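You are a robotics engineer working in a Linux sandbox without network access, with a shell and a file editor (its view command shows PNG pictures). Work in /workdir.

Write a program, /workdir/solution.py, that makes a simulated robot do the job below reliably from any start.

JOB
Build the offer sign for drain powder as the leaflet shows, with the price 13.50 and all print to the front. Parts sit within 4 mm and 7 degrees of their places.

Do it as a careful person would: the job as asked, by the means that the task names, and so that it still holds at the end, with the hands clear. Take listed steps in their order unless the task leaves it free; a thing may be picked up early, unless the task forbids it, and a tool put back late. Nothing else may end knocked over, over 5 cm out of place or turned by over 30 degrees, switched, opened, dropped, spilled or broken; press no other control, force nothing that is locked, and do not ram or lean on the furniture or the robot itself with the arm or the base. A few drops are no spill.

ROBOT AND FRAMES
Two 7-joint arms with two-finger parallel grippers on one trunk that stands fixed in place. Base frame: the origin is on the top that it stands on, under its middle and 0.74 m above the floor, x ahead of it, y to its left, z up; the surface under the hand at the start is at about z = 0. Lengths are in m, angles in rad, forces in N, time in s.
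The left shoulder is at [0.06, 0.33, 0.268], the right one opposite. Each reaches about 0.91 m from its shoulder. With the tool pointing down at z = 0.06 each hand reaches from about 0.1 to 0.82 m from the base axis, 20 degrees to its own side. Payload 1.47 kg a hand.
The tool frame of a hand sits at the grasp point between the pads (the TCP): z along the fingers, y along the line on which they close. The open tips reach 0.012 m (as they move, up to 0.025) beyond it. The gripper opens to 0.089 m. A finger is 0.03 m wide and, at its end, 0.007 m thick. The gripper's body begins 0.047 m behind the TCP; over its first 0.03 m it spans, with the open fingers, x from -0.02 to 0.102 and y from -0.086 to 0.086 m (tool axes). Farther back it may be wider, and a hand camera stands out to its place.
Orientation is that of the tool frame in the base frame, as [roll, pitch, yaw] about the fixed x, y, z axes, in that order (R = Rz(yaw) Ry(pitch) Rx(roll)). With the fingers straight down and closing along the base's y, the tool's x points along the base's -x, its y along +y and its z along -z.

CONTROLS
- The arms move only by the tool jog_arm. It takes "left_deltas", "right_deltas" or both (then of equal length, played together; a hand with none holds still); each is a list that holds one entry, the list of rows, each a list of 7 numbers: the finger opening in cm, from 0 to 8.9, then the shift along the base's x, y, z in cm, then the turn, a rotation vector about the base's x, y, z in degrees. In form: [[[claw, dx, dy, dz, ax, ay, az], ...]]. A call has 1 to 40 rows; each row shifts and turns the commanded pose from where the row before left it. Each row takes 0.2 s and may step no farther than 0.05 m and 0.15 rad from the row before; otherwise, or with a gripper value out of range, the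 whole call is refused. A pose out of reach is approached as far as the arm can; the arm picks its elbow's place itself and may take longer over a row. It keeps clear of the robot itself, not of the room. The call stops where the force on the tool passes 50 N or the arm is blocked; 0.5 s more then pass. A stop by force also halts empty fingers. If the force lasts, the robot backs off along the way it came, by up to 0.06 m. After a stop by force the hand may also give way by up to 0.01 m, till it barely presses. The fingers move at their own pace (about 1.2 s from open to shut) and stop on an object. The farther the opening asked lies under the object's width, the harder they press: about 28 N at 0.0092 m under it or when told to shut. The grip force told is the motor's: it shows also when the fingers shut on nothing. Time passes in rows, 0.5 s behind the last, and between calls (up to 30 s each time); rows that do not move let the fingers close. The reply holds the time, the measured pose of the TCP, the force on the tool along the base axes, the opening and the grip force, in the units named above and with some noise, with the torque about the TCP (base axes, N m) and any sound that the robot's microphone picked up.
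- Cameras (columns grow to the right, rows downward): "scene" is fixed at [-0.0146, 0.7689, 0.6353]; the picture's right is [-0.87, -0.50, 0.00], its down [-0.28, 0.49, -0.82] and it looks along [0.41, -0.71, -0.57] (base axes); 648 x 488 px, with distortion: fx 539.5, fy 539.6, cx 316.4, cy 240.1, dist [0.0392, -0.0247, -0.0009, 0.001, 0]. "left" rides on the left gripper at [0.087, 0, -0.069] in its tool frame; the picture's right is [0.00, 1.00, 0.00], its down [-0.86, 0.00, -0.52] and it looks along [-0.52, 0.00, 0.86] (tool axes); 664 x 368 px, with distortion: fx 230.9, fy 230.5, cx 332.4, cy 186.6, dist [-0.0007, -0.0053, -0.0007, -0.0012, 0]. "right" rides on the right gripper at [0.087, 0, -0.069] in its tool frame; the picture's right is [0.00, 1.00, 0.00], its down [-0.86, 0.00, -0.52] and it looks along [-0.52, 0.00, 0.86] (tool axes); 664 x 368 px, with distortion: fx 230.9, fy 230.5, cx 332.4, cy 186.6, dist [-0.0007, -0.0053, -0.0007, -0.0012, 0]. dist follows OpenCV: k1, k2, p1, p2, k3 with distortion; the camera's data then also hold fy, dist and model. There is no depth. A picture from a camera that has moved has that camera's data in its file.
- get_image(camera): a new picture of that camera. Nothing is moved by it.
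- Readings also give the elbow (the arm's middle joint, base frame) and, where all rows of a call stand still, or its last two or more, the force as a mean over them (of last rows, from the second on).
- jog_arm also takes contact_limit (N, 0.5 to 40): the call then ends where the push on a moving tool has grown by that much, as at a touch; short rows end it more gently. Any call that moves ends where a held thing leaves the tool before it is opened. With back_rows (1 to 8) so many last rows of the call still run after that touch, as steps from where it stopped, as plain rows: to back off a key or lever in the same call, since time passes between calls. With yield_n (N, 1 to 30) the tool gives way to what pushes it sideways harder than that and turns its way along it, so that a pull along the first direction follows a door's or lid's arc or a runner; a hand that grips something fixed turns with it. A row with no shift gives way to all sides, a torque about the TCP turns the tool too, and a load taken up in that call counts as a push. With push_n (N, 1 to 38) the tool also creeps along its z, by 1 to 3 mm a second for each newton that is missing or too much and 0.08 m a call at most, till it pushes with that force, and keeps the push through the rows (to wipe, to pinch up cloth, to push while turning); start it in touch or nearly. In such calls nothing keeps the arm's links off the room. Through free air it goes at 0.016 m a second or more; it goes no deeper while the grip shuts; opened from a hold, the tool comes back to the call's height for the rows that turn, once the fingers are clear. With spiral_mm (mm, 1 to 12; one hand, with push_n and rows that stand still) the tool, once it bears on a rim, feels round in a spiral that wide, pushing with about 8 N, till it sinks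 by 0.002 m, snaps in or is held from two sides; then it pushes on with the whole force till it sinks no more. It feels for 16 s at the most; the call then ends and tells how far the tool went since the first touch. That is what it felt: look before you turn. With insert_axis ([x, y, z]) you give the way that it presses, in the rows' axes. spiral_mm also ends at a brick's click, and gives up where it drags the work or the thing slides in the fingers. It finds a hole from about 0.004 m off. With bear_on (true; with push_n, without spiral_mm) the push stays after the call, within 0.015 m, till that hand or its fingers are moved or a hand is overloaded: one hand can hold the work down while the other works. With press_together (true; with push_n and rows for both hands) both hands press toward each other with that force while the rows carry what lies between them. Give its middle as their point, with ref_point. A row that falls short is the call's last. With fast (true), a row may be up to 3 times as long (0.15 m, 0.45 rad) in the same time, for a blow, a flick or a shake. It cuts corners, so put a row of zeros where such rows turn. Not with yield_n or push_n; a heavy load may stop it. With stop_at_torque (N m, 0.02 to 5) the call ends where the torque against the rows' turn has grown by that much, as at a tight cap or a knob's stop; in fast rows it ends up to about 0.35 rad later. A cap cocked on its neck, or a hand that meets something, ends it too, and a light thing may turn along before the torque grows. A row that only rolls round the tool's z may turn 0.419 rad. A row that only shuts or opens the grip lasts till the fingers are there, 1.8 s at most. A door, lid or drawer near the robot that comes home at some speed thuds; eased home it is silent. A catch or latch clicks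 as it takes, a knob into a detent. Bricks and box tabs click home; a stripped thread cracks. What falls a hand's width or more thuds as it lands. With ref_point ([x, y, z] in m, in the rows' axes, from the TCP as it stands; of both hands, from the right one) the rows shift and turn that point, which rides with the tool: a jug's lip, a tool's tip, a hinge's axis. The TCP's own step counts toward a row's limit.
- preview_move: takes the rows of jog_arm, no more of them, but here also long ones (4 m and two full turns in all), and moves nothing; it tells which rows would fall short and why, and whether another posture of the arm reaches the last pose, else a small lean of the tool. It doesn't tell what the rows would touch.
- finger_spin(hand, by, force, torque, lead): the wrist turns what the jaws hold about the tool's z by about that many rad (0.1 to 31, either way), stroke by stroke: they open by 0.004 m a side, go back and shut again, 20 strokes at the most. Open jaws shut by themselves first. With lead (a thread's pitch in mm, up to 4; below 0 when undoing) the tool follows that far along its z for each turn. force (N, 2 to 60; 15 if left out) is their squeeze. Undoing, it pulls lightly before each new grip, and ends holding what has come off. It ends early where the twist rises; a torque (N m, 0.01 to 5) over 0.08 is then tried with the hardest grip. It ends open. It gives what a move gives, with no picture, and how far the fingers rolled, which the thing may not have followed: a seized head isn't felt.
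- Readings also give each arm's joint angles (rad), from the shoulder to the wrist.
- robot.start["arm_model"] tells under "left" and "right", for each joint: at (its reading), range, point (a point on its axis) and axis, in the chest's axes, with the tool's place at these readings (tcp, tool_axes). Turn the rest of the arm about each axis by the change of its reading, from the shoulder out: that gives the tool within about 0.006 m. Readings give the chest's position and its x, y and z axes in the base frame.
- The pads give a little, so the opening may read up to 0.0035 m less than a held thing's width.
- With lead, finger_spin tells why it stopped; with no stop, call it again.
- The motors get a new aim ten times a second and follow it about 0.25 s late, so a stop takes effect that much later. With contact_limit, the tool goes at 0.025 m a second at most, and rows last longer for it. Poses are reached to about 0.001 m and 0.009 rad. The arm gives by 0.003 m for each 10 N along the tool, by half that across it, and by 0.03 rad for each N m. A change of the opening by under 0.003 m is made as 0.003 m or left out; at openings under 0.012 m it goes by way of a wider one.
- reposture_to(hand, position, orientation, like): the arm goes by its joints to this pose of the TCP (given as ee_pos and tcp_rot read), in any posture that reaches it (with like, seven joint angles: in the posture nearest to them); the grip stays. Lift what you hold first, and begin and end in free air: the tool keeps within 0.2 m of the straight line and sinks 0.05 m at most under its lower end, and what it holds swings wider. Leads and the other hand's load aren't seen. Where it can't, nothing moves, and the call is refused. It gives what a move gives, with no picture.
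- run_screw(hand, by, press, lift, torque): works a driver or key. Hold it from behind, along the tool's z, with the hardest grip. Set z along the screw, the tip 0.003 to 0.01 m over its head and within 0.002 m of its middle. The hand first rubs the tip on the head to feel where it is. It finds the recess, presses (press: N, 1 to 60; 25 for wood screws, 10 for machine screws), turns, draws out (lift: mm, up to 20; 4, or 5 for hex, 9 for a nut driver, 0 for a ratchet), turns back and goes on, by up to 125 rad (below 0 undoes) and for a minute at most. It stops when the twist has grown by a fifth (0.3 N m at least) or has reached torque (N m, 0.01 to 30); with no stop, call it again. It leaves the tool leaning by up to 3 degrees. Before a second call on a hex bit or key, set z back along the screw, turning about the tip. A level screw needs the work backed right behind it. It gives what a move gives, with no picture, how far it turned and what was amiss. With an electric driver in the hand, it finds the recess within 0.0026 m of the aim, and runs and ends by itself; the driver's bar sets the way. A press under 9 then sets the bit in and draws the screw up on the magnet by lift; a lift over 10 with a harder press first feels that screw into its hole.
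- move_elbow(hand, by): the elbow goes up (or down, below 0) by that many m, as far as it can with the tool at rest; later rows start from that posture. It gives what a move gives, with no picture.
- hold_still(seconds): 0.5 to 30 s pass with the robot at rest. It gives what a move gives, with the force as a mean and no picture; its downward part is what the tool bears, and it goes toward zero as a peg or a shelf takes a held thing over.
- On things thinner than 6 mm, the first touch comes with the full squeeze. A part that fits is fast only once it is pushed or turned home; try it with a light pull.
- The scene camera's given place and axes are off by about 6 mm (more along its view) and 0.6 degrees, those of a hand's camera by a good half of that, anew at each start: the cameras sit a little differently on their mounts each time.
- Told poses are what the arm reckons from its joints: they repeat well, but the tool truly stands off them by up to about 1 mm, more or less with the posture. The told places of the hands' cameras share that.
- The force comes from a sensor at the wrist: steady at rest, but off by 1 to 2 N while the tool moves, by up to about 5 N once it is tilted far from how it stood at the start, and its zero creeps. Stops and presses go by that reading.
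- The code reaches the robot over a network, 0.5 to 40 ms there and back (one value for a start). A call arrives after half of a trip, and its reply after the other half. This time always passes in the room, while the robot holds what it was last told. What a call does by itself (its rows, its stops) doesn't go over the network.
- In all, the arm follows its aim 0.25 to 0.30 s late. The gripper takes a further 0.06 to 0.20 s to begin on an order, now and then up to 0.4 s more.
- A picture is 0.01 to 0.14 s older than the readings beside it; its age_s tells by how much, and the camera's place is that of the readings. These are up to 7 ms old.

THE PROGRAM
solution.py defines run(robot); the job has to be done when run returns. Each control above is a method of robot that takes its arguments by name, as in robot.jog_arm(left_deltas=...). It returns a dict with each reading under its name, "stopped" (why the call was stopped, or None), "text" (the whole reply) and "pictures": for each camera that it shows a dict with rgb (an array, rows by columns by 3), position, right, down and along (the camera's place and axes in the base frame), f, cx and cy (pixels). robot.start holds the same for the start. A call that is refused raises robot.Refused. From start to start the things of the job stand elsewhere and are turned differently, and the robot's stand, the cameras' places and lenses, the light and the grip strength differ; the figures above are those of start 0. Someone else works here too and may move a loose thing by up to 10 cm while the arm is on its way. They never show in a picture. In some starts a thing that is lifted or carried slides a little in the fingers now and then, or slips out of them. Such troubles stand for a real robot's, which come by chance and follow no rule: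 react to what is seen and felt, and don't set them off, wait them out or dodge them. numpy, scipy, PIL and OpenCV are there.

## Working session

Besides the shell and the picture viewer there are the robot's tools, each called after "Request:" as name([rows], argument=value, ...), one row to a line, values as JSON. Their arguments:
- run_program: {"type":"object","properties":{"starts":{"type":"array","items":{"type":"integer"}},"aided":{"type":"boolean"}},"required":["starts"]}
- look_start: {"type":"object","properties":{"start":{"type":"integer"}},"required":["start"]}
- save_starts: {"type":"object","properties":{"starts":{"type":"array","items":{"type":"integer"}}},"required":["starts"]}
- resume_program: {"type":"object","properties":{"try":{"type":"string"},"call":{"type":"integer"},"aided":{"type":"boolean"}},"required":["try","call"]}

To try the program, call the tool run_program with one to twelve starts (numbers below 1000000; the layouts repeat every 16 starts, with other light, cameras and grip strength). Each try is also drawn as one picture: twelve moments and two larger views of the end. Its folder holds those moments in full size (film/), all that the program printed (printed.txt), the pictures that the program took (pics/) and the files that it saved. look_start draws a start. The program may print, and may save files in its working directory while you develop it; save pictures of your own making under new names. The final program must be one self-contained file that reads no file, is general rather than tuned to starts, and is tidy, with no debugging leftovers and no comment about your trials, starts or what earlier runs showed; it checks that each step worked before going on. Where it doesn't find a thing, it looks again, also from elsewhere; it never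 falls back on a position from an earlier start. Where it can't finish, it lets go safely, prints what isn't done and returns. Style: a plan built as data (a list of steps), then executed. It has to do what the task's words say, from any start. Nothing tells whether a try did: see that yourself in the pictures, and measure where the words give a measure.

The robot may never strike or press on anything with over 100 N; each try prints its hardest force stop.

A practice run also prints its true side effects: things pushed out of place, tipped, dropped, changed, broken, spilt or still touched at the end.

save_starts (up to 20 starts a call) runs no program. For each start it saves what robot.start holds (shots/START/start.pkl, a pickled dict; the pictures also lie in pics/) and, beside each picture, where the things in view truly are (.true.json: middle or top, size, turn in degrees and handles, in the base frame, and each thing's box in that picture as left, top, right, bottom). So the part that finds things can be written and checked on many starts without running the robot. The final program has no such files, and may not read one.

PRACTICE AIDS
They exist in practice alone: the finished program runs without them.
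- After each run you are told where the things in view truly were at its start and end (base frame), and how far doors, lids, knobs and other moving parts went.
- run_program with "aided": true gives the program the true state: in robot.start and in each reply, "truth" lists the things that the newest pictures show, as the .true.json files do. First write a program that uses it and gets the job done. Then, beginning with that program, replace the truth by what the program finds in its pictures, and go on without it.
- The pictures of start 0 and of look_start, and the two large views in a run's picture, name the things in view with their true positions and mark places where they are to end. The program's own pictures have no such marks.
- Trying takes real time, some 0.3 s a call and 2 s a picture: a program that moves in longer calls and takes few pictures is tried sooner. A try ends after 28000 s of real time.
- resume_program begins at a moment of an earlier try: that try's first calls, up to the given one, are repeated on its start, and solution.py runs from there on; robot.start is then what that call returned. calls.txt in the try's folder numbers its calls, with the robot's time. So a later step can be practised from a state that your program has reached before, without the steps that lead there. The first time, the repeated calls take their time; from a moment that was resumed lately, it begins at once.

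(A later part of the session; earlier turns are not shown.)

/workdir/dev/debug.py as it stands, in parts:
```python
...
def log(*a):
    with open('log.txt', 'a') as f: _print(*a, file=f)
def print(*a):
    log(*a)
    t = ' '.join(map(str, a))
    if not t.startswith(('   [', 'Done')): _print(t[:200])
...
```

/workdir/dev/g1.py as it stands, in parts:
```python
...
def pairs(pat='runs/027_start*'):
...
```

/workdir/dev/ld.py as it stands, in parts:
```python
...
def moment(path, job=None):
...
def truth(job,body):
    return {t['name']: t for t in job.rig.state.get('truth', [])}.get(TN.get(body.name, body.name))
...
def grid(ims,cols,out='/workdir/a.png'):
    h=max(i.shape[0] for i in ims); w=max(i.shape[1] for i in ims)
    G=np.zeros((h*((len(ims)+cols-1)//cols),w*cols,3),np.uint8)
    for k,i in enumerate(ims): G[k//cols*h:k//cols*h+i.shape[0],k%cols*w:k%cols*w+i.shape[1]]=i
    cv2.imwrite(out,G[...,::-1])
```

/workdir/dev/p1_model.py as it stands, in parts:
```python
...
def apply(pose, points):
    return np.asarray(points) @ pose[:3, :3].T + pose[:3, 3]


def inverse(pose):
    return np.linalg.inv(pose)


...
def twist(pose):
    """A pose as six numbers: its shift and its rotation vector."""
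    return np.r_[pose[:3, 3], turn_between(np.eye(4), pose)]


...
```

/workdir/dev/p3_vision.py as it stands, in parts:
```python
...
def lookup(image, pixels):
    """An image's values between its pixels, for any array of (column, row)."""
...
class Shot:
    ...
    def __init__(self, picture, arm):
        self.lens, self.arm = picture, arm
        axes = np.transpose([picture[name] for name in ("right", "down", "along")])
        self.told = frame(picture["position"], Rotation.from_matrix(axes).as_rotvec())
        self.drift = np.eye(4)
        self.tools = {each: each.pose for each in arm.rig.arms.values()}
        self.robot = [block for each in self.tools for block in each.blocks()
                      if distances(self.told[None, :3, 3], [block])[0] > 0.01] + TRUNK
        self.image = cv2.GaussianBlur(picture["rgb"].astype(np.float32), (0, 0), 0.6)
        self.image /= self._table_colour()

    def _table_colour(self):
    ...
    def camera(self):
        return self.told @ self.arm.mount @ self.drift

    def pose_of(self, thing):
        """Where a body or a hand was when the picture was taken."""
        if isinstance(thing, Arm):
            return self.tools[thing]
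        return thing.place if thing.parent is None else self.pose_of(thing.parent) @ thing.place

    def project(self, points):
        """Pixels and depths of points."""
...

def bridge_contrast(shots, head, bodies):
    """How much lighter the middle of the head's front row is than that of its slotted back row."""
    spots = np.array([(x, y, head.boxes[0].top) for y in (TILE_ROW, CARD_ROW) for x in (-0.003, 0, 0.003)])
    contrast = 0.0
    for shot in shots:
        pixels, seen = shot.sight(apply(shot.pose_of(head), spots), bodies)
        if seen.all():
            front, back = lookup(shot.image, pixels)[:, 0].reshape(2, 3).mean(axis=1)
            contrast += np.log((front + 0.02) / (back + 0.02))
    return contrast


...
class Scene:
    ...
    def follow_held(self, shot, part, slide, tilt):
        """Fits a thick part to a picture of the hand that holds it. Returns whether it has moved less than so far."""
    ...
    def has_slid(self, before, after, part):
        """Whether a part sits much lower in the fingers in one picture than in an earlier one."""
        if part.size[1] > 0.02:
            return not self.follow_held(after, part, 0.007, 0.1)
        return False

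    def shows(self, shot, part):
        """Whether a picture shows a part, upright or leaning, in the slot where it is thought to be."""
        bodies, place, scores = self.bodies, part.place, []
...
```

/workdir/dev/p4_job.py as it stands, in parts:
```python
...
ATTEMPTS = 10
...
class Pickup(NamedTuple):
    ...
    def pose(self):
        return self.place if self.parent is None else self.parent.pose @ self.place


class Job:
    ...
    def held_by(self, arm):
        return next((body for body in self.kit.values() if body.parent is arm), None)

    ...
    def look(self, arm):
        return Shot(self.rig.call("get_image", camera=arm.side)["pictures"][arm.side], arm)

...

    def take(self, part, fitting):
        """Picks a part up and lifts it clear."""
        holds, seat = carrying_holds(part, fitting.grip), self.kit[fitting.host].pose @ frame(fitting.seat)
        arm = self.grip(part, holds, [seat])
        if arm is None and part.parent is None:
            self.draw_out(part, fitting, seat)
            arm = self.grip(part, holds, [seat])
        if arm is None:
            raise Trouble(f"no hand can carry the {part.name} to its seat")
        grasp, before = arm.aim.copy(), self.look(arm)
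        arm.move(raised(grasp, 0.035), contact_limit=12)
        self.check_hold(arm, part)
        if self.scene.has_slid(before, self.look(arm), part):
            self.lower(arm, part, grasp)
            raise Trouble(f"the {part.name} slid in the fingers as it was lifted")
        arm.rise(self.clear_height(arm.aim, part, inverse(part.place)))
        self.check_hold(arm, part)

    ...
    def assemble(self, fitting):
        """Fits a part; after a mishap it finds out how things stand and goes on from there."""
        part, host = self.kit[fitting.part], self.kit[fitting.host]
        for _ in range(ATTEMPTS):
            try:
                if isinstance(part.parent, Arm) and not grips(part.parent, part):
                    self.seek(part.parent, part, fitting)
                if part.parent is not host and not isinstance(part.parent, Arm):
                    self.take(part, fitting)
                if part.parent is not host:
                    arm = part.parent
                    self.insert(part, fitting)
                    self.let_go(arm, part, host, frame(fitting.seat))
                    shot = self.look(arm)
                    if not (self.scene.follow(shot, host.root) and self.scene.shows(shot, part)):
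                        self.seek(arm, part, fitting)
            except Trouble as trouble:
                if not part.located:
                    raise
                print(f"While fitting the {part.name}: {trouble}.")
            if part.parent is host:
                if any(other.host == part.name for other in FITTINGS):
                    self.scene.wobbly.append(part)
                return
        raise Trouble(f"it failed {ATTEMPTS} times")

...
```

```bash
cd /workdir && cat dev/g2.py && cat dev/g1.py && cat dev/build.sh && cat dev/debug.py && cat dev/sum.sh
```

```text
__name__='x'
exec(open('/workdir/dev/g1.py').read())
def slide_between(before, after, part):
    width, _, height = part.size
    near = np.sign(apply(inverse(after.pose_of(part)), after.camera[:3, 3])[0])
    reach = min(width / 2, 0.04)
    line = np.vstack([np.linspace((-near * width / 2, 0, height), (near * reach, 0, height), 60),
                      np.linspace((near * reach, 0, height), (near * reach, 0, height - 0.015 * (reach < 0.04)), 20)])
    slides = np.arange(-0.002, 0.05, 0.001)
    best=[]
    for aside in (-0.001, 0, 0.001):
        pixels, seen = before.sight(apply(before.pose_of(part), line + (0, aside, 0)))
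        first = np.log(lookup(before.image, pixels) + 0.1)
        later = np.log(lookup(after.image, after.project(apply(after.pose_of(part), line + (0, aside, 0) - slides[:, None, None] * (0, 0, 1)))[0]) + 0.1)
        w=np.linalg.norm(np.gradient(pixels,axis=0),axis=1)*(pixels[:,1]<340)
        best.append(np.minimum(np.abs(later - first).mean(axis=2), 0.5) @ w / w.sum())
    c=np.mean(best,axis=0)
    return slides[c.argmin()], c[slides<0.009].min(), c[slides>0.015].min()
R={}
for d,job,s0,s1,part,real in pairs():
    s,a,b=slide_between(s0,s1,part); R.setdefault((part.name,d),[]).append(f'{real*1000:3.0f}>{s*1000:3.0f} ({a:.2f} {b:.2f})')
for k in sorted(R): print(k[0][:8],k[1],*R[k])
exec(open('/workdir/dev/ld.py').read())
def pairs(pat='runs/027_start*'):
    for d in sorted(glob.glob(pat)):
        job=None
        for l in open(d+'/log.txt'):
            if l.startswith('PAIR'):
                _,a,b,dd,*name=l.split(); 
                job,s0=moment(f'{d}/s{int(a):03d}.pkl',job); part=job.held_by(s0.arm); t0=truth(job,part); z0=s0.arm.pose[2,3]
                job,s1=moment(f'{d}/s{int(b):03d}.pkl',job); part=job.held_by(s1.arm); t1=truth(job,part)
                real=(s1.arm.pose[2,3]-z0)-(t1['centre'][2]-t0['centre'][2]) if t0 and t1 else float(dd)
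                yield d[-2:],job,s0,s1,part,real
if __name__=='__main__':
    ims=[]; 
    for k,(d,job,s0,s1,part,real) in enumerate(pairs('runs/027_start26')):
        if 'figure 0' in part.name: continue
        print(part.name,round(real*1000),end='; ')
        for s in ([s0] if k%5==0 else [])+[s1]:
            ims.append(np.clip(s.lens['rgb']*1.3,0,255).astype(np.uint8)[::-1,::-1][:,295:370])
    grid([cv2.resize(i,None,fx=1.6,fy=1.6) for i in ims],12)
#!/bin/bash
cd /workdir
cat dev/p1_model.py dev/p2_arm.py dev/p3_vision.py dev/p4_job.py > solution.py
if [ "$1" = dbg ]; then cat dev/debug.py >> solution.py; fi
python3 -c "import ast;ast.parse(open('solution.py').read())" && wc -l solution.py


# ======== DEBUG
import pickle, time
np.set_printoptions(precision=1, suppress=True, linewidth=200)
TN = {'base': 'sign base', 'head': 'sign head', 'post': 'sign post', **{f'figure {d}': f'figure {w} tile' for d, w in zip('0123578', 'zero one two three five seven eight'.split())}}
import builtins
_print = builtins.print
def log(*a):
    with open('log.txt', 'a') as f: _print(*a, file=f)
def print(*a):
    log(*a)
    t = ' '.join(map(str, a))
    if not t.startswith(('   [', 'Done')): _print(t[:200])
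_call = Rig.call
def call(self, control, **a):
    self.n = getattr(self, 'n', 0) + 1
    r = _call(self, control, **a)
    if r.get('stopped'):
        side = a.get('hand') or ('left' if 'left_deltas' in a else 'right')
        print(f'   [{self.n}] {control} STOP {r["stopped"][:75]}', np.array(r.get(f'{side}_wrist_force', [0])), np.array(r[f'{side}_ee_pos']) * 1000, 'w', r[f'{side}_gripper_width'], 't', r['t'])
    for line in r.get('text', '').split('\n'):
        if 'sound' in line.lower(): print(f'   [{self.n}]', line)
    return r
Rig.call = call
def versus(job, body):
    t = {t['name']: t for t in job.rig.state.get('truth', [])}.get(TN.get(body.name, body.name))
    if not t or not body.located: return ''
    c = apply(body.pose, (0, 0, t['size'][2] / 2))
    return f"{body.name} err {(c - t['centre']) * 1000} yaw {(np.degrees(heading(body.pose)) - t['yaw'] + 90) % 180 - 90:.1f} tilt {t['tilt']}"
_init = Job.__init__
def init(self, robot):
    global JOB
    JOB = self; _init(self, robot); self.rig.n = 0
Job.__init__ = init
_look = Job.look
def look(self, arm):
    s = _look(self, arm)
    ref = lambda p: None if p is None else p.name if isinstance(p, Body) else p.side
    pickle.dump({'pic': s.lens, 'state': {k: v for k, v in self.rig.state.items() if k != 'pictures'}, 'side': arm.side, 'leaflet': self.scene.leaflet,
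                 'kit': [(b.name, [tuple(x) for x in b.boxes], [tuple(x) for x in b.slots], ref(b.parent), b.place) for b in self.kit.values()], 'wobbly': [b.name for b in self.scene.wobbly],
                 'mounts': {a.side: (a.mount, a.calibrated) for a in self.arms}}, open(f's{self.rig.n:03d}.pkl', 'wb'))
    h = self.held_by(arm)
    if h: print(f'   [{self.rig.n}] held', versus(self, h), 'w', arm.width)
    return s
Job.look = look
def wrap(cls, name, say):
    f = getattr(cls, name)
    def g(self, *a, **k):
        r = f(self, *a, **k); t = say(self, r, *a)
        if t: print(f'   [{JOB.rig.n}] {name}', t)
        return r
    setattr(cls, name, g)
_follow = Scene.follow
def follow(self, shot, root):
    p = root.pose; ok = _follow(self, shot, root); tr = [root] + [w for w in self.wobbly if w.root is root]
    print(f'   [{JOB.rig.n}] follow', ok, root.name, 'by', (root.pose - p)[:3, 3] * 1000, f'{least_match(shot, tr, self.bodies):.2f}', *[f'{versus(JOB, b)} |' for b in tr])
    return ok
Scene.follow = follow
wrap(Scene, 'search', lambda s, r, shots, b: f'{r} {b.name} {s.rating(shots, b) if b.located else 0:.2f} {versus(JOB, b)}')
wrap(Scene, 'shows', lambda s, r, shot, b: f'{r} {b.name} {outline_match([shot], b, s.bodies)[0]:.2f} {versus(JOB, b)}')
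wrap(Scene, 'shows_front', lambda s, r, shot, b: b.name.startswith('figure') and f'{r} {b.name} {(lambda x: x if x is None else x * 100)(figure_scores(shot, b, s.bodies))}')
wrap(Scene, 'follow_held', lambda s, r, shot, b, *a: f'{r} {outline_match([shot], b, [])[0]:.2f} {versus(JOB, b)}')
wrap(Scene, 'has_slid', lambda s, r, a, b, part: f'{r} {part.name}')
_approach = Job.approach
def approach(self, arm, part, hold):
    print(f'   [{self.rig.n}] choose_hold {part.name} {arm.side} shift {(hold @ frame((0, 0, PAD_MIDDLE)))[0, 3] * 1000:.0f} pitch {np.degrees(np.arccos(-hold[2, 2])):.0f} x {hold[0, 0]:.0f}')
    return _approach(self, arm, part, hold)
Job.approach = approach
wrap(Job, 'way_out', lambda s, r, *a: f'DRAW {r if r is None else r[:2, 3] * 1000}')
wrap(Job, 'insert', lambda s, r, part, f: f"{((inverse(s.kit[f.host].pose) @ part.pose)[:3, 3] - f.seat) * 1000} t {s.rig.state['t']}")
wrap(Job, 'may_graze_leaflet', lambda s, r, *a: r and s.scene.leaflet is not None and 'GRAZE')
wrap(Job, 'survey', lambda s, r: 'leaflet ' + ('NONE' if s.scene.leaflet is None else f'{s.scene.leaflet[0][:2, 3] * 1000} {np.degrees(heading(s.scene.leaflet[0])):.0f}'))
wrap(Job, 'put_back', lambda s, r, *a: f'PUTBACK {s.pickup.pose[:2, 3] * 1000}')
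wrap(Job, 'seek', lambda s, r, arm, part, f: f'SEEK found {part.name} in {part.parent and part.parent.name}')
wrap(Arm, 'can_move', lambda s, r, g: not r and f'CANNOT {s.side} {g[:3, 3] * 1000}')
_swing = Arm.swing
def swing(self, goal, posture):
    try: _swing(self, goal, posture)
    except NoWay as t:
        print(f'   [{self.rig.n}] NOWAY', self.side, goal[:3, 3] * 1000, goal[:3, 2], str(t)[:150], self.pose[:3, 3] * 1000); raise
    if not self.is_at(goal, 0.003, 0.02): print(f'   [{self.rig.n}] INEXACT', self.side, goal[:3, 3] * 1000, self.pose[:3, 3] * 1000, np.degrees(turn_between(self.pose, goal)), self.rig.state['text'][:200])
Arm.swing = swing
#!/bin/bash
# summary of the logs of a run number
for d in $(ls -d /workdir/runs/$1_start* | sort -t t -k3 -V); do echo "== $(basename $d) $(grep -c '^Done' $d/log.txt) done; stops $(grep -c 'STOP' $d/log.txt) graze $(grep -c GRAZE $d/log.txt)"; grep -E "left the tool|INEXACT|DRAW|NOWAY|CANNOT|(follow|shows|search|held) False|NONE|While|Stopped|PUTBACK|SEEK|sound|not clear" $d/log.txt | cut -c1-${2:-200}; done
```

```bash
cd /workdir && python3 - <<'EOF'
p='dev/p3_vision.py'
s=open(p).read()
s=s.replace('''            return not self.follow_held(after, part, 0.007, 0.1)
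        return False
''','''            return not self.follow_held(after, part, 0.007, 0.1)
        slides = np.arange(-0.002, 0.05, 0.001)
        misfits = slide_misfits(before, after, part, slides)
        return misfits[slides < 0.009].min() > 0.8 * misfits[slides > 0.015].min()
''')
s=s.replace('''def bridge_contrast(''','''def slide_misfits(before, after, part, slides):
    """How unlike two pictures show the top of a thin part in the fingers, had it sunk by each of these lengths."""
    width, _, height = part.size
    near = np.sign(apply(inverse(after.pose_of(part)), after.camera[:3, 3])[0])
    corner = np.array([near * min(width / 2, 0.04), 0, height])
    line = np.vstack([np.linspace((-near * width / 2, 0, height), corner, 60),
                      np.linspace(corner, corner - (0, 0, 0.015 * (width < 0.08)), 20)])
    misfits = np.zeros(len(slides))
    for aside in (-0.001, 0, 0.001):
        points = line + (0, aside, 0)
        pixels = before.project(apply(before.pose_of(part), points))[0]
        sunk = after.project(apply(after.pose_of(part), points - slides[:, None, None] * (0, 0, 1)))[0]
        change = np.log((lookup(after.image, sunk) + 0.1) / (lookup(before.image, pixels) + 0.1))
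        weights = np.linalg.norm(np.gradient(pixels, axis=0), axis=1) * (pixels[:, 1] < len(before.image) - 28)
        misfits += np.minimum(np.abs(change).mean(axis=2), 0.5) @ weights
    return misfits


def bridge_contrast(''')
open(p,'w').write(s)
EOF
dev/build.sh dbg
cat > dev/g3.py <<'EOF'
__name__='x'
exec(open('/workdir/dev/g1.py').read())
R={}
for d,job,s0,s1,part,real in pairs():
    r=job.scene.has_slid(s0,s1,part); R.setdefault((part.name,d),[]).append(f'{real*1000:3.0f}{"*" if r else " "}')
for k in sorted(R): print(k[0][:8],k[1],*R[k])
EOF
cat dev/ld.py; OMP_NUM_THREADS=1 python3 dev/g3.py
```

```text
1582 solution.py
import sys, pickle, glob, os
os.environ['OMP_NUM_THREADS']='1'
import numpy as np, cv2
src=''.join(open(f'/workdir/dev/{p}').read() for p in sorted(os.listdir('/workdir/dev')) if p[0]=='p' and p[1].isdigit() and p.endswith('.py'))
exec(compile(src,'sol','exec'))
np.set_printoptions(precision=1, suppress=True, linewidth=200)
TN = {'base': 'sign base', 'head': 'sign head', 'post': 'sign post', **{f'figure {d}': f'figure {w} tile' for d, w in zip('0123578', 'zero one two three five seven eight'.split())}}
class FakeRobot:
    class Refused(Exception): pass
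def moment(path, job=None):
    d=pickle.load(open(path,'rb'))
    if job is None:
        r=FakeRobot(); r.start=d['state']; job=Job(r)
    job.rig.state=dict(d['state'])
    old=list(job.kit.values()) if not hasattr(job,'_orig') else job._orig
    job._orig=old
    fresh=make_kit()
    job.kit.clear()
    for name,boxes,slots,par,place in d['kit']:
        twin=fresh.get(name) or make_kit()['tile 0' if name.startswith('figure ') else 'product card 0']
        twin.name=name; job.kit[name]=twin
    for name,boxes,slots,par,place in d['kit']:
        b=job.kit[name]; b.place=place; b.parent=None if par is None else job.rig.arms.get(par) or job.kit[par]
    job.scene.wobbly=[job.kit[n] for n in d['wobbly']]
    for a in job.arms:
        a.mount,a.calibrated=d['mounts'][a.side]; a.aim=a.pose
    shot=Shot(d['pic'],job.rig.arms[d['side']])
    return job,shot
def truth(job,body):
    return {t['name']: t for t in job.rig.state.get('truth', [])}.get(TN.get(body.name, body.name))
def versus(job, body):
    t = truth(job,body)
    if not t or not body.located: return ''
    c = apply(body.pose, (0, 0, t['size'][2] / 2))
    return f"{body.name} err {(c - t['centre']) * 1000} yaw {(np.degrees(heading(body.pose)) - t['yaw'] + 90) % 180 - 90:.1f} tilt {t['tilt']}"
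def draw(shot, bodies, allb, scale=2, crop=None, gain=1.6):
    im=cv2.resize(np.clip(shot.lens['rgb']*gain,0,255).astype(np.uint8),None,fx=scale,fy=scale,interpolation=cv2.INTER_CUBIC)
    for b in bodies:
        t=trace(shot,b,allb,1.5)
        px=shot.project(apply(shot.pose_of(b),t.points))[0]
        for p in px: cv2.circle(im,tuple(int(round(v)) for v in (p+.5)*scale-.5),1,(0,255,0),-1)
    if crop: x0,y0,x1,y1=crop; im=im[y0*scale:y1*scale,x0*scale:x1*scale]
    return im
def grid(ims,cols,out='/workdir/a.png'):
    h=max(i.shape[0] for i in ims); w=max(i.shape[1] for i in ims)
    G=np.zeros((h*((len(ims)+cols-1)//cols),w*cols,3),np.uint8)
    for k,i in enumerate(ims): G[k//cols*h:k//cols*h+i.shape[0],k%cols*w:k%cols*w+i.shape[1]]=i
    cv2.imwrite(out,G[...,::-1])
drain po 14   0    5   12*  22*  24*
drain po 17  -0    6   12   22*  24*
drain po 21  -0    5   12*  22*  25*
drain po 26  -1    4   12*  22*  26*
figure 0 14   0    5   11*  22*  35*
figure 0 17  -0    4   12*  22*  35*
figure 0 21  -0    5*  12*  22*  36*
figure 0 26  -1    4   15*  22*  35*
figure 1 14   0    5*  12*  22*  35*
figure 1 17  -0    4*  12*  22*  36*
figure 1 21   0    5*  12*  22*  35*
figure 1 26   0    4   12*  22*  35*
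offer ca 14   1    5   13*  22*  41*
offer ca 17   1    6   12*  23*  41*
offer ca 21   0    6*  12*  23*  41*
offer ca 26   1    6   12*  22*  41*
post 14  -0    5   12*  22*  42*
post 17   0    6   12*  23*  42*
post 21  -0    5   13*  22*  42*
post 26  -0    5   12*  22*  42*
```

```bash
cd /workdir && python3 - <<'EOF'
p='dev/p4_job.py'
s=open(p).read()
s=s.replace('''    def take(self, part, fitting):
        """Picks a part up and lifts it clear."""''','''    def take(self, part, fitting, fussy):
        """Picks a part up and lifts it clear; if fussy, only while it stays deep in the fingers."""''')
s=s.replace('''        if self.scene.has_slid(before, self.look(arm), part):''','''        if self.scene.has_slid(before, self.look(arm), part) and fussy:''')
s=s.replace('''        for _ in range(ATTEMPTS):
            try:
                if isinstance(part.parent, Arm) and not grips''','''        for attempt in range(ATTEMPTS):
            try:
                if isinstance(part.parent, Arm) and not grips''')
s=s.replace('''                    self.take(part, fitting)
''','''                    self.take(part, fitting, fussy=attempt < ATTEMPTS / 2)
''')
open(p,'w').write(s)
EOF
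dev/build.sh dbg
```

```text
1582 solution.py
```

Request:
run_program(starts=[18,31], aided=true)

```text
start 18: the program ran to its end; ended at 650 s after 458 calls; force stops 0; side effects: none; picture: runs/028_start18/film.png
truly, at the start (base frame, m): sign post middle [0.094, -0.077, 0.066], turned -120.0 degrees; sign head middle [0.092, -0.155, 0.02], turned 2.0 degrees; figure one tile middle [0.427, 0.136, 0.038], turned -86.0 degrees; figure three tile middle [0.423, 0.19, 0.038], turned -86.0 degrees; figure five tile middle [0.352, 0.212, 0.038], turned -86.0 degrees; figure zero tile middle [0.363, 0.051, 0.038], turned -86.0 degrees; offer card middle [0.338, -0.411, 0.067], turned -92.0 degrees; drain powder card middle [0.271, -0.319, 0.036], turned -92.0 degrees; figure two tile middle [0.359, 0.105, 0.038], turned -86.0 degrees; figure seven tile middle [0.431, 0.083, 0.038], turned -86.0 degrees; figure eight tile middle [0.355, 0.159, 0.038], turned -86.0 degrees; figure holder middle [0.392, 0.134, 0.009], turned -86.0 degrees; card holder middle [0.304, -0.38, 0.011], turned -92.0 degrees; floor cleaner card middle [0.268, -0.439, 0.036], turned -92.0 degrees; leaflet middle [0.603, -0.107, 0.133], turned -100.0 degrees; sign base middle [0.27, -0.1, 0.021], turned -90.0 degrees
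truly, at the end (base frame, m): sign post middle [0.282, -0.1, 0.074], turned -90.0 degrees; sign head middle [0.282, -0.1, 0.134], turned -91.0 degrees; figure one tile middle [0.274, -0.037, 0.173], turned -91.0 degrees; figure three tile middle [0.273, -0.076, 0.173], turned -91.0 degrees; figure five tile middle [0.273, -0.124, 0.173], turned -91.0 degrees; figure zero tile middle [0.272, -0.163, 0.173], turned -91.0 degrees; offer card middle [0.294, -0.1, 0.2], turned -91.0 degrees; drain powder card middle [0.231, -0.1, 0.04], turned -90.0 degrees
While fitting the post: the post slid in the fingers as it was lifted.

start 31: the program ran to its end; ended at 797 s after 515 calls; force stops 0; side effects: none; picture: runs/028_start31/film.png
truly, at the start (base frame, m): sign post middle [0.298, 0.084, 0.066], turned -111.0 degrees; sign head middle [0.177, -0.307, 0.02], turned -66.0 degrees; figure one tile middle [0.469, 0.156, 0.038], turned -84.0 degrees; figure three tile middle [0.463, 0.21, 0.038], turned -84.0 degrees; figure five tile middle [0.391, 0.229, 0.038], turned -84.0 degrees; figure zero tile middle [0.408, 0.068, 0.038], turned -84.0 degrees; offer card middle [0.479, -0.396, 0.067], turned -85.0 degrees; drain powder card middle [0.402, -0.312, 0.036], turned -85.0 degrees; figure eight tile middle [0.397, 0.176, 0.038], turned -84.0 degrees; figure two tile middle [0.402, 0.122, 0.038], turned -84.0 degrees; figure seven tile middle [0.475, 0.103, 0.038], turned -84.0 degrees; figure holder middle [0.434, 0.152, 0.009], turned -84.0 degrees; post holder middle [0.298, 0.084, 0.015], turned -111.0 degrees; sign base middle [0.32, -0.1, 0.021], turned -90.0 degrees; leaflet middle [0.627, -0.208, 0.133], turned -87.0 degrees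; card holder middle [0.442, -0.369, 0.011], turned -85.0 degrees
truly, at the end (base frame, m): sign post middle [0.332, -0.1, 0.074], turned 90.0 degrees; sign head middle [0.332, -0.1, 0.134], turned -91.0 degrees; figure one tile middle [0.324, -0.037, 0.173], turned -91.0 degrees; figure three tile middle [0.323, -0.076, 0.173], turned -91.0 degrees; figure five tile middle [0.322, -0.124, 0.173], turned -91.0 degrees; figure zero tile middle [0.322, -0.163, 0.173], turned -91.0 degrees; offer card middle [0.34, -0.1, 0.201], turned -91.0 degrees; drain powder card middle [0.28, -0.1, 0.04], turned -90.0 degrees
While fitting the figure 1: the figure 1 slid in the fingers as it was lifted.
While fitting the figure 1: the figure 1 slid in the fingers as it was lifted.
While fitting the figure 1: the figure 1 slid in the fingers as it was lifted.
While fitting the figure 1: the figure 1 slid in the fingers as it was lifted.
While fitting the figure 1: the figure 1 slid in the fingers as it was lifted.
```

```bash
cd /workdir && dev/sum.sh 028 150; grep -E "held|has_slid|choose_hold" runs/028_start31/log.txt | sed -n 10,45p | cut -c1-170; grep -E "held|has_slid|choose_hold" runs/028_start18/log.txt | sed -n 5,22p | cut -c1-170
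```

```text
== 028_start18 10 done; stops 20 graze 0
While fitting the post: the post slid in the fingers as it was lifted.
   [158] way_out DRAW [-30.   0.]
== 028_start31 10 done; stops 13 graze 0
   [158] NOWAY right [ 182.7 -319.9  253.8] [-0.3  0.6 -0.8] the right arm finds no way: it found no way there; nothing moved [ 219.7 -674.1  313.3]
   [162] can_move CANNOT right [ 187.5 -330.9   33.4]
   [174] way_out DRAW [68.9 57.9]
While fitting the figure 1: the figure 1 slid in the fingers as it was lifted.
While fitting the figure 1: the figure 1 slid in the fingers as it was lifted.
While fitting the figure 1: the figure 1 slid in the fingers as it was lifted.
While fitting the figure 1: the figure 1 slid in the fingers as it was lifted.
While fitting the figure 1: the figure 1 slid in the fingers as it was lifted.
   [132] has_slid False post
   [138] held post err [ 0.9 -0.5 -0. ] yaw 0.5 tilt 0 w 0.0121
   [141] held post err [-0.2 -0.7 -0.2] yaw -0.5 tilt 0 w 0.0121
   [147] choose_hold head right shift 12 pitch 40 x -1
   [158] choose_hold head right shift 24 pitch 40 x -1
   [162] choose_hold head right shift 36 pitch 40 x -1
   [177] choose_hold head left shift 0 pitch 0 x 1
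   [198] held head err [ 0.   0.1 -0.3] yaw -0.0 tilt 0 w 0.0341
   [200] held head err [-0.2  0.6 -0.4] yaw -0.0 tilt 0 w 0.0341
   [200] follow_held True 0.91 head err [-1.   2.7  0.2] yaw -0.1 tilt 0
   [200] has_slid False head
   [206] held head err [0.5 2.2 0.1] yaw -0.1 tilt 0 w 0.0341
   [206] follow_held True 0.98 head err [ 0.4 -0.  -0.3] yaw -0.2 tilt 0
   [214] choose_hold figure 1 right shift 0 pitch 0 x -1
   [237] held figure 1 err [-0.4 -0.2 -0.4] yaw 0.0 tilt 1 w 0.0053
   [240] held figure 1 err [-0.4 -0.1 -0. ] yaw -0.2 tilt 0 w 0.0048
   [240] has_slid True figure 1
   [243] choose_hold figure 1 right shift 0 pitch 0 x -1
   [256] held figure 1 err [-0.4  0.9 -0.9] yaw 0.3 tilt 0 w 0.0048
   [258] held figure 1 err [-0.9  1.  -0.9] yaw 0.3 tilt 0 w 0.0048
   [258] has_slid True figure 1
   [261] choose_hold figure 1 right shift 0 pitch 0 x -1
   [274] held figure 1 err [-1.  -0.1 -1. ] yaw 0.3 tilt 0 w 0.0048
   [276] held figure 1 err [-1.2  0.6 -1.3] yaw 0.3 tilt 0 w 0.0048
   [276] has_slid True figure 1
   [279] choose_hold figure 1 right shift 0 pitch 0 x -1
   [292] held figure 1 err [-0.5  0.7 -0.9] yaw 0.3 tilt 0 w 0.0048
   [294] held figure 1 err [-0.7  0.4 -1.3] yaw 0.3 tilt 0 w 0.0048
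   [294] has_slid True figure 1
   [297] choose_hold figure 1 right shift 0 pitch 0 x -1
   [310] held figure 1 err [-0.9  0.3 -0.7] yaw 0.3 tilt 0 w 0.0048
   [312] held figure 1 err [-0.6 -0.2 -1.1] yaw 0.3 tilt 0 w 0.0048
   [312] has_slid True figure 1
   [315] choose_hold figure 1 right shift 0 pitch 0 x -1
   [328] held figure 1 err [-0.6  0.5 -1. ] yaw 0.3 tilt 0 w 0.0048
   [330] held figure 1 err [-0.4  0.4 -0.7] yaw 0.3 tilt 0 w 0.0048
   [89] held drain powder card err [ 0.4 -0.1 -1.1] yaw -0.5 tilt 0 w 0.0028
   [92] held drain powder card err [ 0.7  0.2 -0.7] yaw -0.0 tilt 0 w 0.0028
   [98] choose_hold post left shift 0 pitch 0 x -1
   [111] held post err [ 0.4 -1.1 -0.2] yaw -0.3 tilt 0 w 0.012
   [113] held post err [ 0.9 -1.4 16.8] yaw -0.3 tilt 1 w 0.012
   [113] has_slid True post
   [116] choose_hold post left shift 0 pitch 0 x -1
   [129] held post err [ 0.4 -0.2 -0.3] yaw -0.3 tilt 0 w 0.012
   [131] held post err [ 0.4 -0.9 -0.1] yaw -0.3 tilt 0 w 0.012
   [131] has_slid False post
   [137] held post err [ 0.8 -0.6  0. ] yaw -0.3 tilt 0 w 0.012
   [140] held post err [ 1.3 -0.1 -0.6] yaw -0.3 tilt 0 w 0.012
   [146] choose_hold head left shift -24 pitch 0 x -1
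   [161] choose_hold head left shift 0 pitch 0 x -1
   [174] held head err [ 2.1 -0.2 -0.3] yaw 0.3 tilt 0 w 0.034
   [176] held head err [ 2.4 -1.1 -0.3] yaw 0.3 tilt 0 w 0.034
   [176] follow_held True 0.91 head err [ 2.7 -0.5  0.5] yaw 0.2 tilt 0
   [176] has_slid False head
```

```bash
cd /workdir && cat > dev/g4.py <<'EOF'
exec(open('/workdir/dev/ld.py').read())
import re
def lifts(pat):
    for d in sorted(glob.glob(pat)):
        L=open(d+'/log.txt').read().split('\n'); held=[]
        job=None
        for l in L:
            m=re.match(r'\s+\[(\d+)\] held',l)
            if m: held.append(int(m[1]))
            if 'has_slid' in l and 'head' not in l:
                a,b=held[-2:]
                job,s0=moment(f'{d}/s{a:03d}.pkl',job); part=job.held_by(s0.arm); t0=truth(job,part); z0=s0.arm.pose[2,3]
                job,s1=moment(f'{d}/s{b:03d}.pkl',job); part=job.held_by(s1.arm); t1=truth(job,part)
                real=(s1.arm.pose[2,3]-z0)-(t1['centre'][2]-t0['centre'][2]) if t0 and t1 else np.nan
                yield d,a,job,s0,s1,part,real
if __name__=='__main__':
    ims=[]
    for d,a,job,s0,s1,part,real in lifts(sys.argv[1]):
        slides=np.arange(-0.002,0.05,0.001); m=slide_misfits(s0,s1,part,slides)
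        print(d[-8:],a,part.name,f'{real*1000:.0f}',f'{slides[m.argmin()]*1000:.0f} {m[slides<.009].min():.1f} {m[slides>.015].min():.1f}')
        if a in map(int,sys.argv[2:]):
            for s in (s0,s1): ims.append(cv2.resize(np.clip(s.lens['rgb']*1.3,0,255).astype(np.uint8)[::-1,::-1][20:250,270:395],None,fx=2.4,fy=2.4))
    if ims: grid(ims,4)
EOF
OMP_NUM_THREADS=1 python3 dev/g4.py 'runs/028_*' 237 292
```

```text
_start18 81 drain powder card -0 0 26.2 139.1
_start18 111 post 17 18 52.3 22.7
_start18 129 post 0 0 12.1 39.2
_start18 279 figure 1 -0 1 26.7 56.7
_start18 309 figure 3 -0 0 11.2 59.4
_start18 339 figure 5 -0 0 7.6 60.5
_start18 379 figure 0 0 0 10.6 50.8
_start18 417 offer card 0 -1 13.4 71.5
_start31 90 drain powder card 0 0 25.3 80.5
_start31 130 post 0 0 5.6 15.2
_start31 237 figure 1 0 11 64.5 63.9
_start31 256 figure 1 0 9 58.5 61.0
_start31 274 figure 1 -0 11 59.8 59.8
_start31 292 figure 1 -0 13 63.5 61.1
_start31 310 figure 1 -0 24 64.1 59.1
_start31 328 figure 1 0 13 62.7 60.6
_start31 367 figure 3 -1 0 31.0 61.2
_start31 397 figure 5 0 0 5.6 54.5
_start31 427 figure 0 0 0 17.2 54.5
_start31 466 offer card 0 1 13.6 67.8
```

View /workdir/a.png

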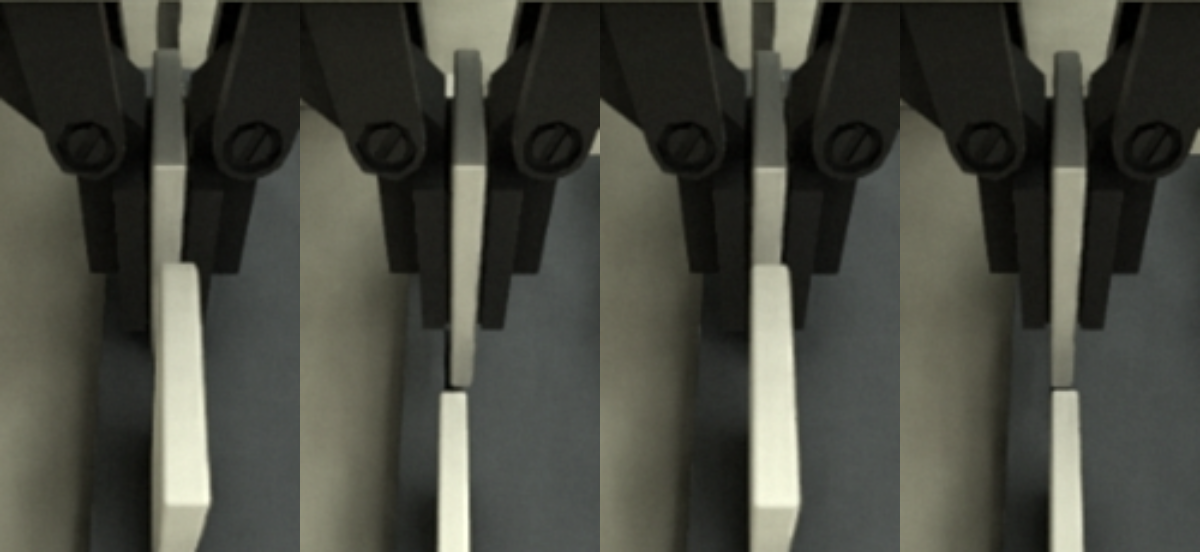

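```bash
cd /workdir && cat > dev/g5.py <<'EOF'
__name__='x'
exec(open('/workdir/dev/g4.py').read())
ims=[]
for d,a,job,s0,s1,part,real in lifts('runs/028_start31'):
    if a in (237,367):
        width, _, height = part.size
        near = np.sign(apply(inverse(s1.pose_of(part)), s1.camera[:3, 3])[0])
        corner = np.array([near * min(width / 2, 0.04), 0, height])
        line = np.vstack([np.linspace((-near * width / 2, 0, height), corner, 20), np.linspace(corner, corner - (0, 0, 0.015), 5)])
        print(twist(s0.arm.mount)*1000, twist(part.place)*1000, s0.lens['cx'])
        for s in (s0,s1):
            im=cv2.resize(np.clip(s.lens['rgb']*1.3,0,255).astype(np.uint8),None,fx=3,fy=3)
            for p in s.project(apply(s.pose_of(part),line))[0]: cv2.circle(im,tuple(int(v) for v in (p+.5)*3),1,(255,0,0),-1)
            ims.append(im[::-1,::-1][0:500,870:1110])
grid(ims,4)
EOF
OMP_NUM_THREADS=1 python3 dev/g5.py
```

```text
[ 3.6 -0.5 -6.3 -5.3  2.3  0.5] [  -0.7    0.    45.9    0.  3140.     0. ] 332.4
[ 3.1 -3.3 -2.6  3.1 -1.3  8.2] [   0.1   -0.    46.6   -0.  3139.7    0. ] 332.4
```

View /workdir/a.png

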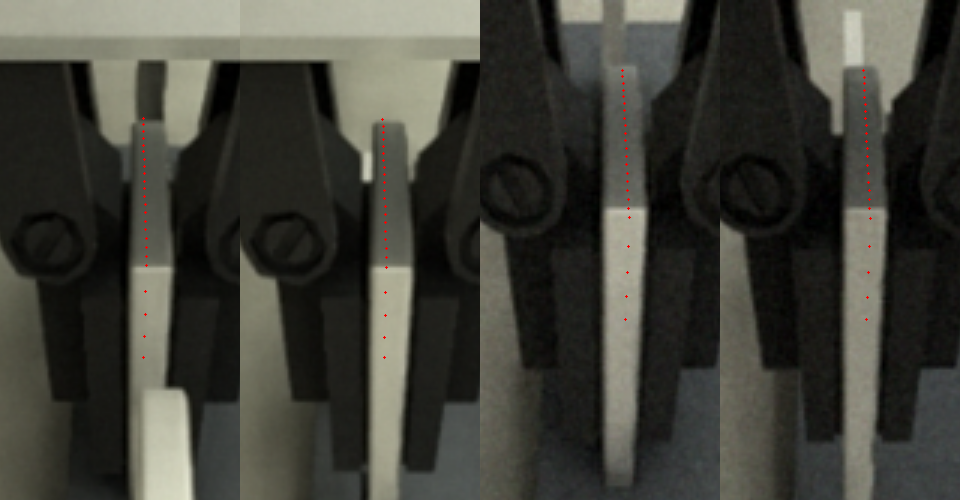

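```bash
cd /workdir && cat > dev/g5.py <<'EOF'
__name__='x'
exec(open('/workdir/dev/g4.py').read())
for d,a,job,s0,s1,part,real in lifts('runs/028_start*'):
    f=lambda s: s.lens['rgb'][300:330,250:290].mean()
    g=lambda s: (s.lens['rgb'].reshape(-1,3).mean(0)/s.image.reshape(-1,3).mean(0))[1]
    print(d[-2:],a,part.name,f'finger {f(s0):.1f} {f(s1):.1f} table {g(s0):.0f} {g(s1):.0f}')
EOF
OMP_NUM_THREADS=1 python3 dev/g5.py
```

```text
18 81 drain powder card finger 32.7 35.7 table 83 86
18 111 post finger 23.4 21.7 table 74 83
18 129 post finger 23.4 19.2 table 73 77
18 279 figure 1 finger 24.4 48.4 table 81 96
18 309 figure 3 finger 23.8 36.6 table 103 113
18 339 figure 5 finger 58.4 58.1 table 115 116
18 379 figure 0 finger 21.2 22.6 table 93 102
18 417 offer card finger 61.5 59.9 table 99 95
31 90 drain powder card finger 27.5 26.8 table 123 123
31 130 post finger 25.5 23.5 table 107 100
31 237 figure 1 finger 21.4 26.8 table 83 129
31 256 figure 1 finger 19.0 25.7 table 78 123
31 274 figure 1 finger 18.5 27.3 table 77 127
31 292 figure 1 finger 21.6 24.4 table 85 117
31 310 figure 1 finger 22.0 24.6 table 86 118
31 328 figure 1 finger 18.4 25.0 table 77 121
31 367 figure 3 finger 28.3 27.1 table 102 98
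31 397 figure 5 finger 50.9 36.4 table 127 115
31 427 figure 0 finger 24.2 25.4 table 91 103
31 466 offer card finger 23.9 24.5 table 118 118
```

```bash
cd /workdir && python3 - <<'EOF'
p='dev/p3_vision.py'
s=open(p).read()
s=s.replace('''        self.image /= self._table_colour()
''','''        self.white = self._table_colour()
        self.image /= self.white
''')
s=s.replace('''        change = np.log((lookup(after.image, sunk) + 0.1) / (lookup(before.image, pixels) + 0.1))
''','''        change = np.log((lookup(after.image, sunk) * after.white + 10) / (lookup(before.image, pixels) * before.white + 10))
''')
open(p,'w').write(s)
EOF
OMP_NUM_THREADS=1 python3 dev/g4.py 'runs/028_*' | awk '{printf "%s; ", $0}' | sed 's/_start//g'; echo; OMP_NUM_THREADS=1 python3 dev/g3.py
```

```text
18 81 drain powder card -0 0 28.6 139.8; 18 111 post 17 18 48.3 10.8; 18 129 post 0 0 6.2 34.0; 18 279 figure 1 -0 0 14.1 63.5; 18 309 figure 3 -0 0 15.3 66.5; 18 339 figure 5 -0 0 8.4 61.7; 18 379 figure 0 0 0 10.3 61.1; 18 417 offer card 0 -1 15.6 66.3; 31 90 drain powder card 0 0 26.1 83.6; 31 130 post 0 0 9.8 24.8; 31 237 figure 1 0 0 17.4 64.7; 31 256 figure 1 0 0 25.7 69.2; 31 274 figure 1 -0 0 35.1 73.7; 31 292 figure 1 -0 0 19.0 50.6; 31 310 figure 1 -0 1 20.4 50.0; 31 328 figure 1 0 0 20.6 65.1; 31 367 figure 3 -1 0 38.4 61.9; 31 397 figure 5 0 0 21.9 59.7; 31 427 figure 0 0 0 12.4 54.8; 31 466 offer card 0 1 13.9 68.4; 
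drain po 14   0    5*  12*  22*  24*
drain po 17  -0    6   12*  22*  24*
drain po 21  -0    5   12*  22*  25*
drain po 26  -1    4   12*  22*  26*
figure 0 14   0    5   11*  22*  35*
figure 0 17  -0    4   12*  22*  35*
figure 0 21  -0*   5*  12*  22*  36*
figure 0 26  -1    4   15*  22*  35*
figure 1 14   0    5*  12*  22*  35*
figure 1 17  -0    4*  12*  22*  36*
figure 1 21   0    5   12*  22*  35*
figure 1 26   0    4   12*  22*  35*
offer ca 14   1    5   13*  22*  41*
offer ca 17   1    6   12*  23*  41*
offer ca 21   0    6*  12*  23*  41*
offer ca 26   1    6   12*  22*  41*
post 14  -0    5*  12   22*  42*
post 17   0    6   12*  23*  42*
post 21  -0    5   13*  22*  42*
post 26  -0*   5   12*  22*  42*
```

```bash
cd /workdir && cat > dev/g6.py <<'EOF'
__name__='x'
exec(open('/workdir/dev/g1.py').read())
exec(open('/workdir/dev/g4.py').read())
def mis(before, after, part, slides, mode):
    width, _, height = part.size
    near = np.sign(apply(inverse(after.pose_of(part)), after.camera[:3, 3])[0])
    corner = np.array([near * min(width / 2, 0.04), 0, height])
    line = np.vstack([np.linspace((-near * width / 2, 0, height), corner, 60),
                      np.linspace(corner, corner - (0, 0, 0.015 * (width < 0.08)), 20)])
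    misfits = np.zeros(len(slides))
    for aside in (-0.001, 0, 0.001):
        points = line + (0, aside, 0)
        pixels = before.project(apply(before.pose_of(part), points))[0]
        sunk = after.project(apply(after.pose_of(part), points - slides[:, None, None] * (0, 0, 1)))[0]
        change = np.log((lookup(after.image, sunk) * after.white + 10) / (lookup(before.image, pixels) * before.white + 10))
        weights = np.linalg.norm(np.gradient(pixels, axis=0), axis=1) * (pixels[:, 1] < len(before.image) - 28)
        if mode==1: change=change-np.clip(np.median(change[:,weights>0],axis=1,keepdims=True),-.25,.25)
        if mode==2:
            c=change.mean(axis=2); d=np.abs(c[:,4:]-c[:,:-4]); misfits+=np.minimum(d,.5)@weights[2:-2]; continue
        misfits += np.minimum(np.abs(change).mean(axis=2), 0.5) @ weights
    return misfits
slides=np.arange(-0.002,0.05,0.001)
R=[]
def add(s0,s1,part,real):
    R.append([real]+[(lambda m: m[slides<.009].min()/m[slides>.015].min())(mis(s0,s1,part,slides,k)) for k in range(3)])
for d,job,s0,s1,part,real in pairs(): add(s0,s1,part,real)
for d,a,job,s0,s1,part,real in lifts('runs/028_*'): add(s0,s1,part,real)
R=np.array(R); np.set_printoptions(precision=2)
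for lo,hi in [(-1,.002),(.002,.008),(.008,.016),(.016,1)]:
    r=R[(R[:,0]>lo)&(R[:,0]<=hi)][:,1:]; print(lo,hi,len(r),*[np.percentile(r[:,k],[0,10,50,90,100]) for k in range(3)])
EOF
OMP_NUM_THREADS=1 python3 dev/g6.py
```

```text
-1 0.002 39 [0.14 0.2  0.31 0.59 1.73] [0.09 0.12 0.26 0.48 1.46] [0.28 0.34 0.5  0.7  0.99]
0.002 0.008 20 [0.31 0.32 0.57 1.06 1.97] [0.31 0.36 0.63 1.17 1.23] [0.42 0.56 0.86 1.13 1.14]
0.008 0.016 20 [0.74 0.81 1.23 1.94 2.1 ] [0.75 0.85 1.19 2.05 5.35] [ 0.91  1.16  1.43  2.19 10.67]
0.016 1 41 [0.92 1.11 1.47 2.06 8.02] [ 0.95  1.12  1.55  2.6  15.19] [0.95 1.24 1.68 2.36 3.77]
```

```bash
cd /workdir && python3 - <<'EOF'
p='dev/p3_vision.py'
s=open(p).read()
s=s.replace('''        change = np.log((lookup(after.image, sunk) * after.white + 10) / (lookup(before.image, pixels) * before.white + 10))
        weights = np.linalg.norm(np.gradient(pixels, axis=0), axis=1) * (pixels[:, 1] < len(before.image) - 28)
''','''        weights = np.linalg.norm(np.gradient(pixels, axis=0), axis=1) * (pixels[:, 1] < len(before.image) - 28)
        change = (np.log(lookup(after.image, sunk) * after.white + 10)
                  - np.log(lookup(before.image, pixels) * before.white + 10))
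        change -= np.clip(np.median(change[:, weights > 0], axis=1, keepdims=True), -0.25, 0.25)
''')
s=s.replace("> 0.8 * misfits[slides > 0.015].min()","> 0.9 * misfits[slides > 0.015].min()")
open(p,'w').write(s)
EOF
dev/build.sh dbg; OMP_NUM_THREADS=1 python3 dev/g3.py | head -3
```

```text
1585 solution.py
drain po 14   0    5   12   22*  24*
drain po 17  -0    6   12   22*  24*
drain po 21  -0    5*  12*  22*  25*
```

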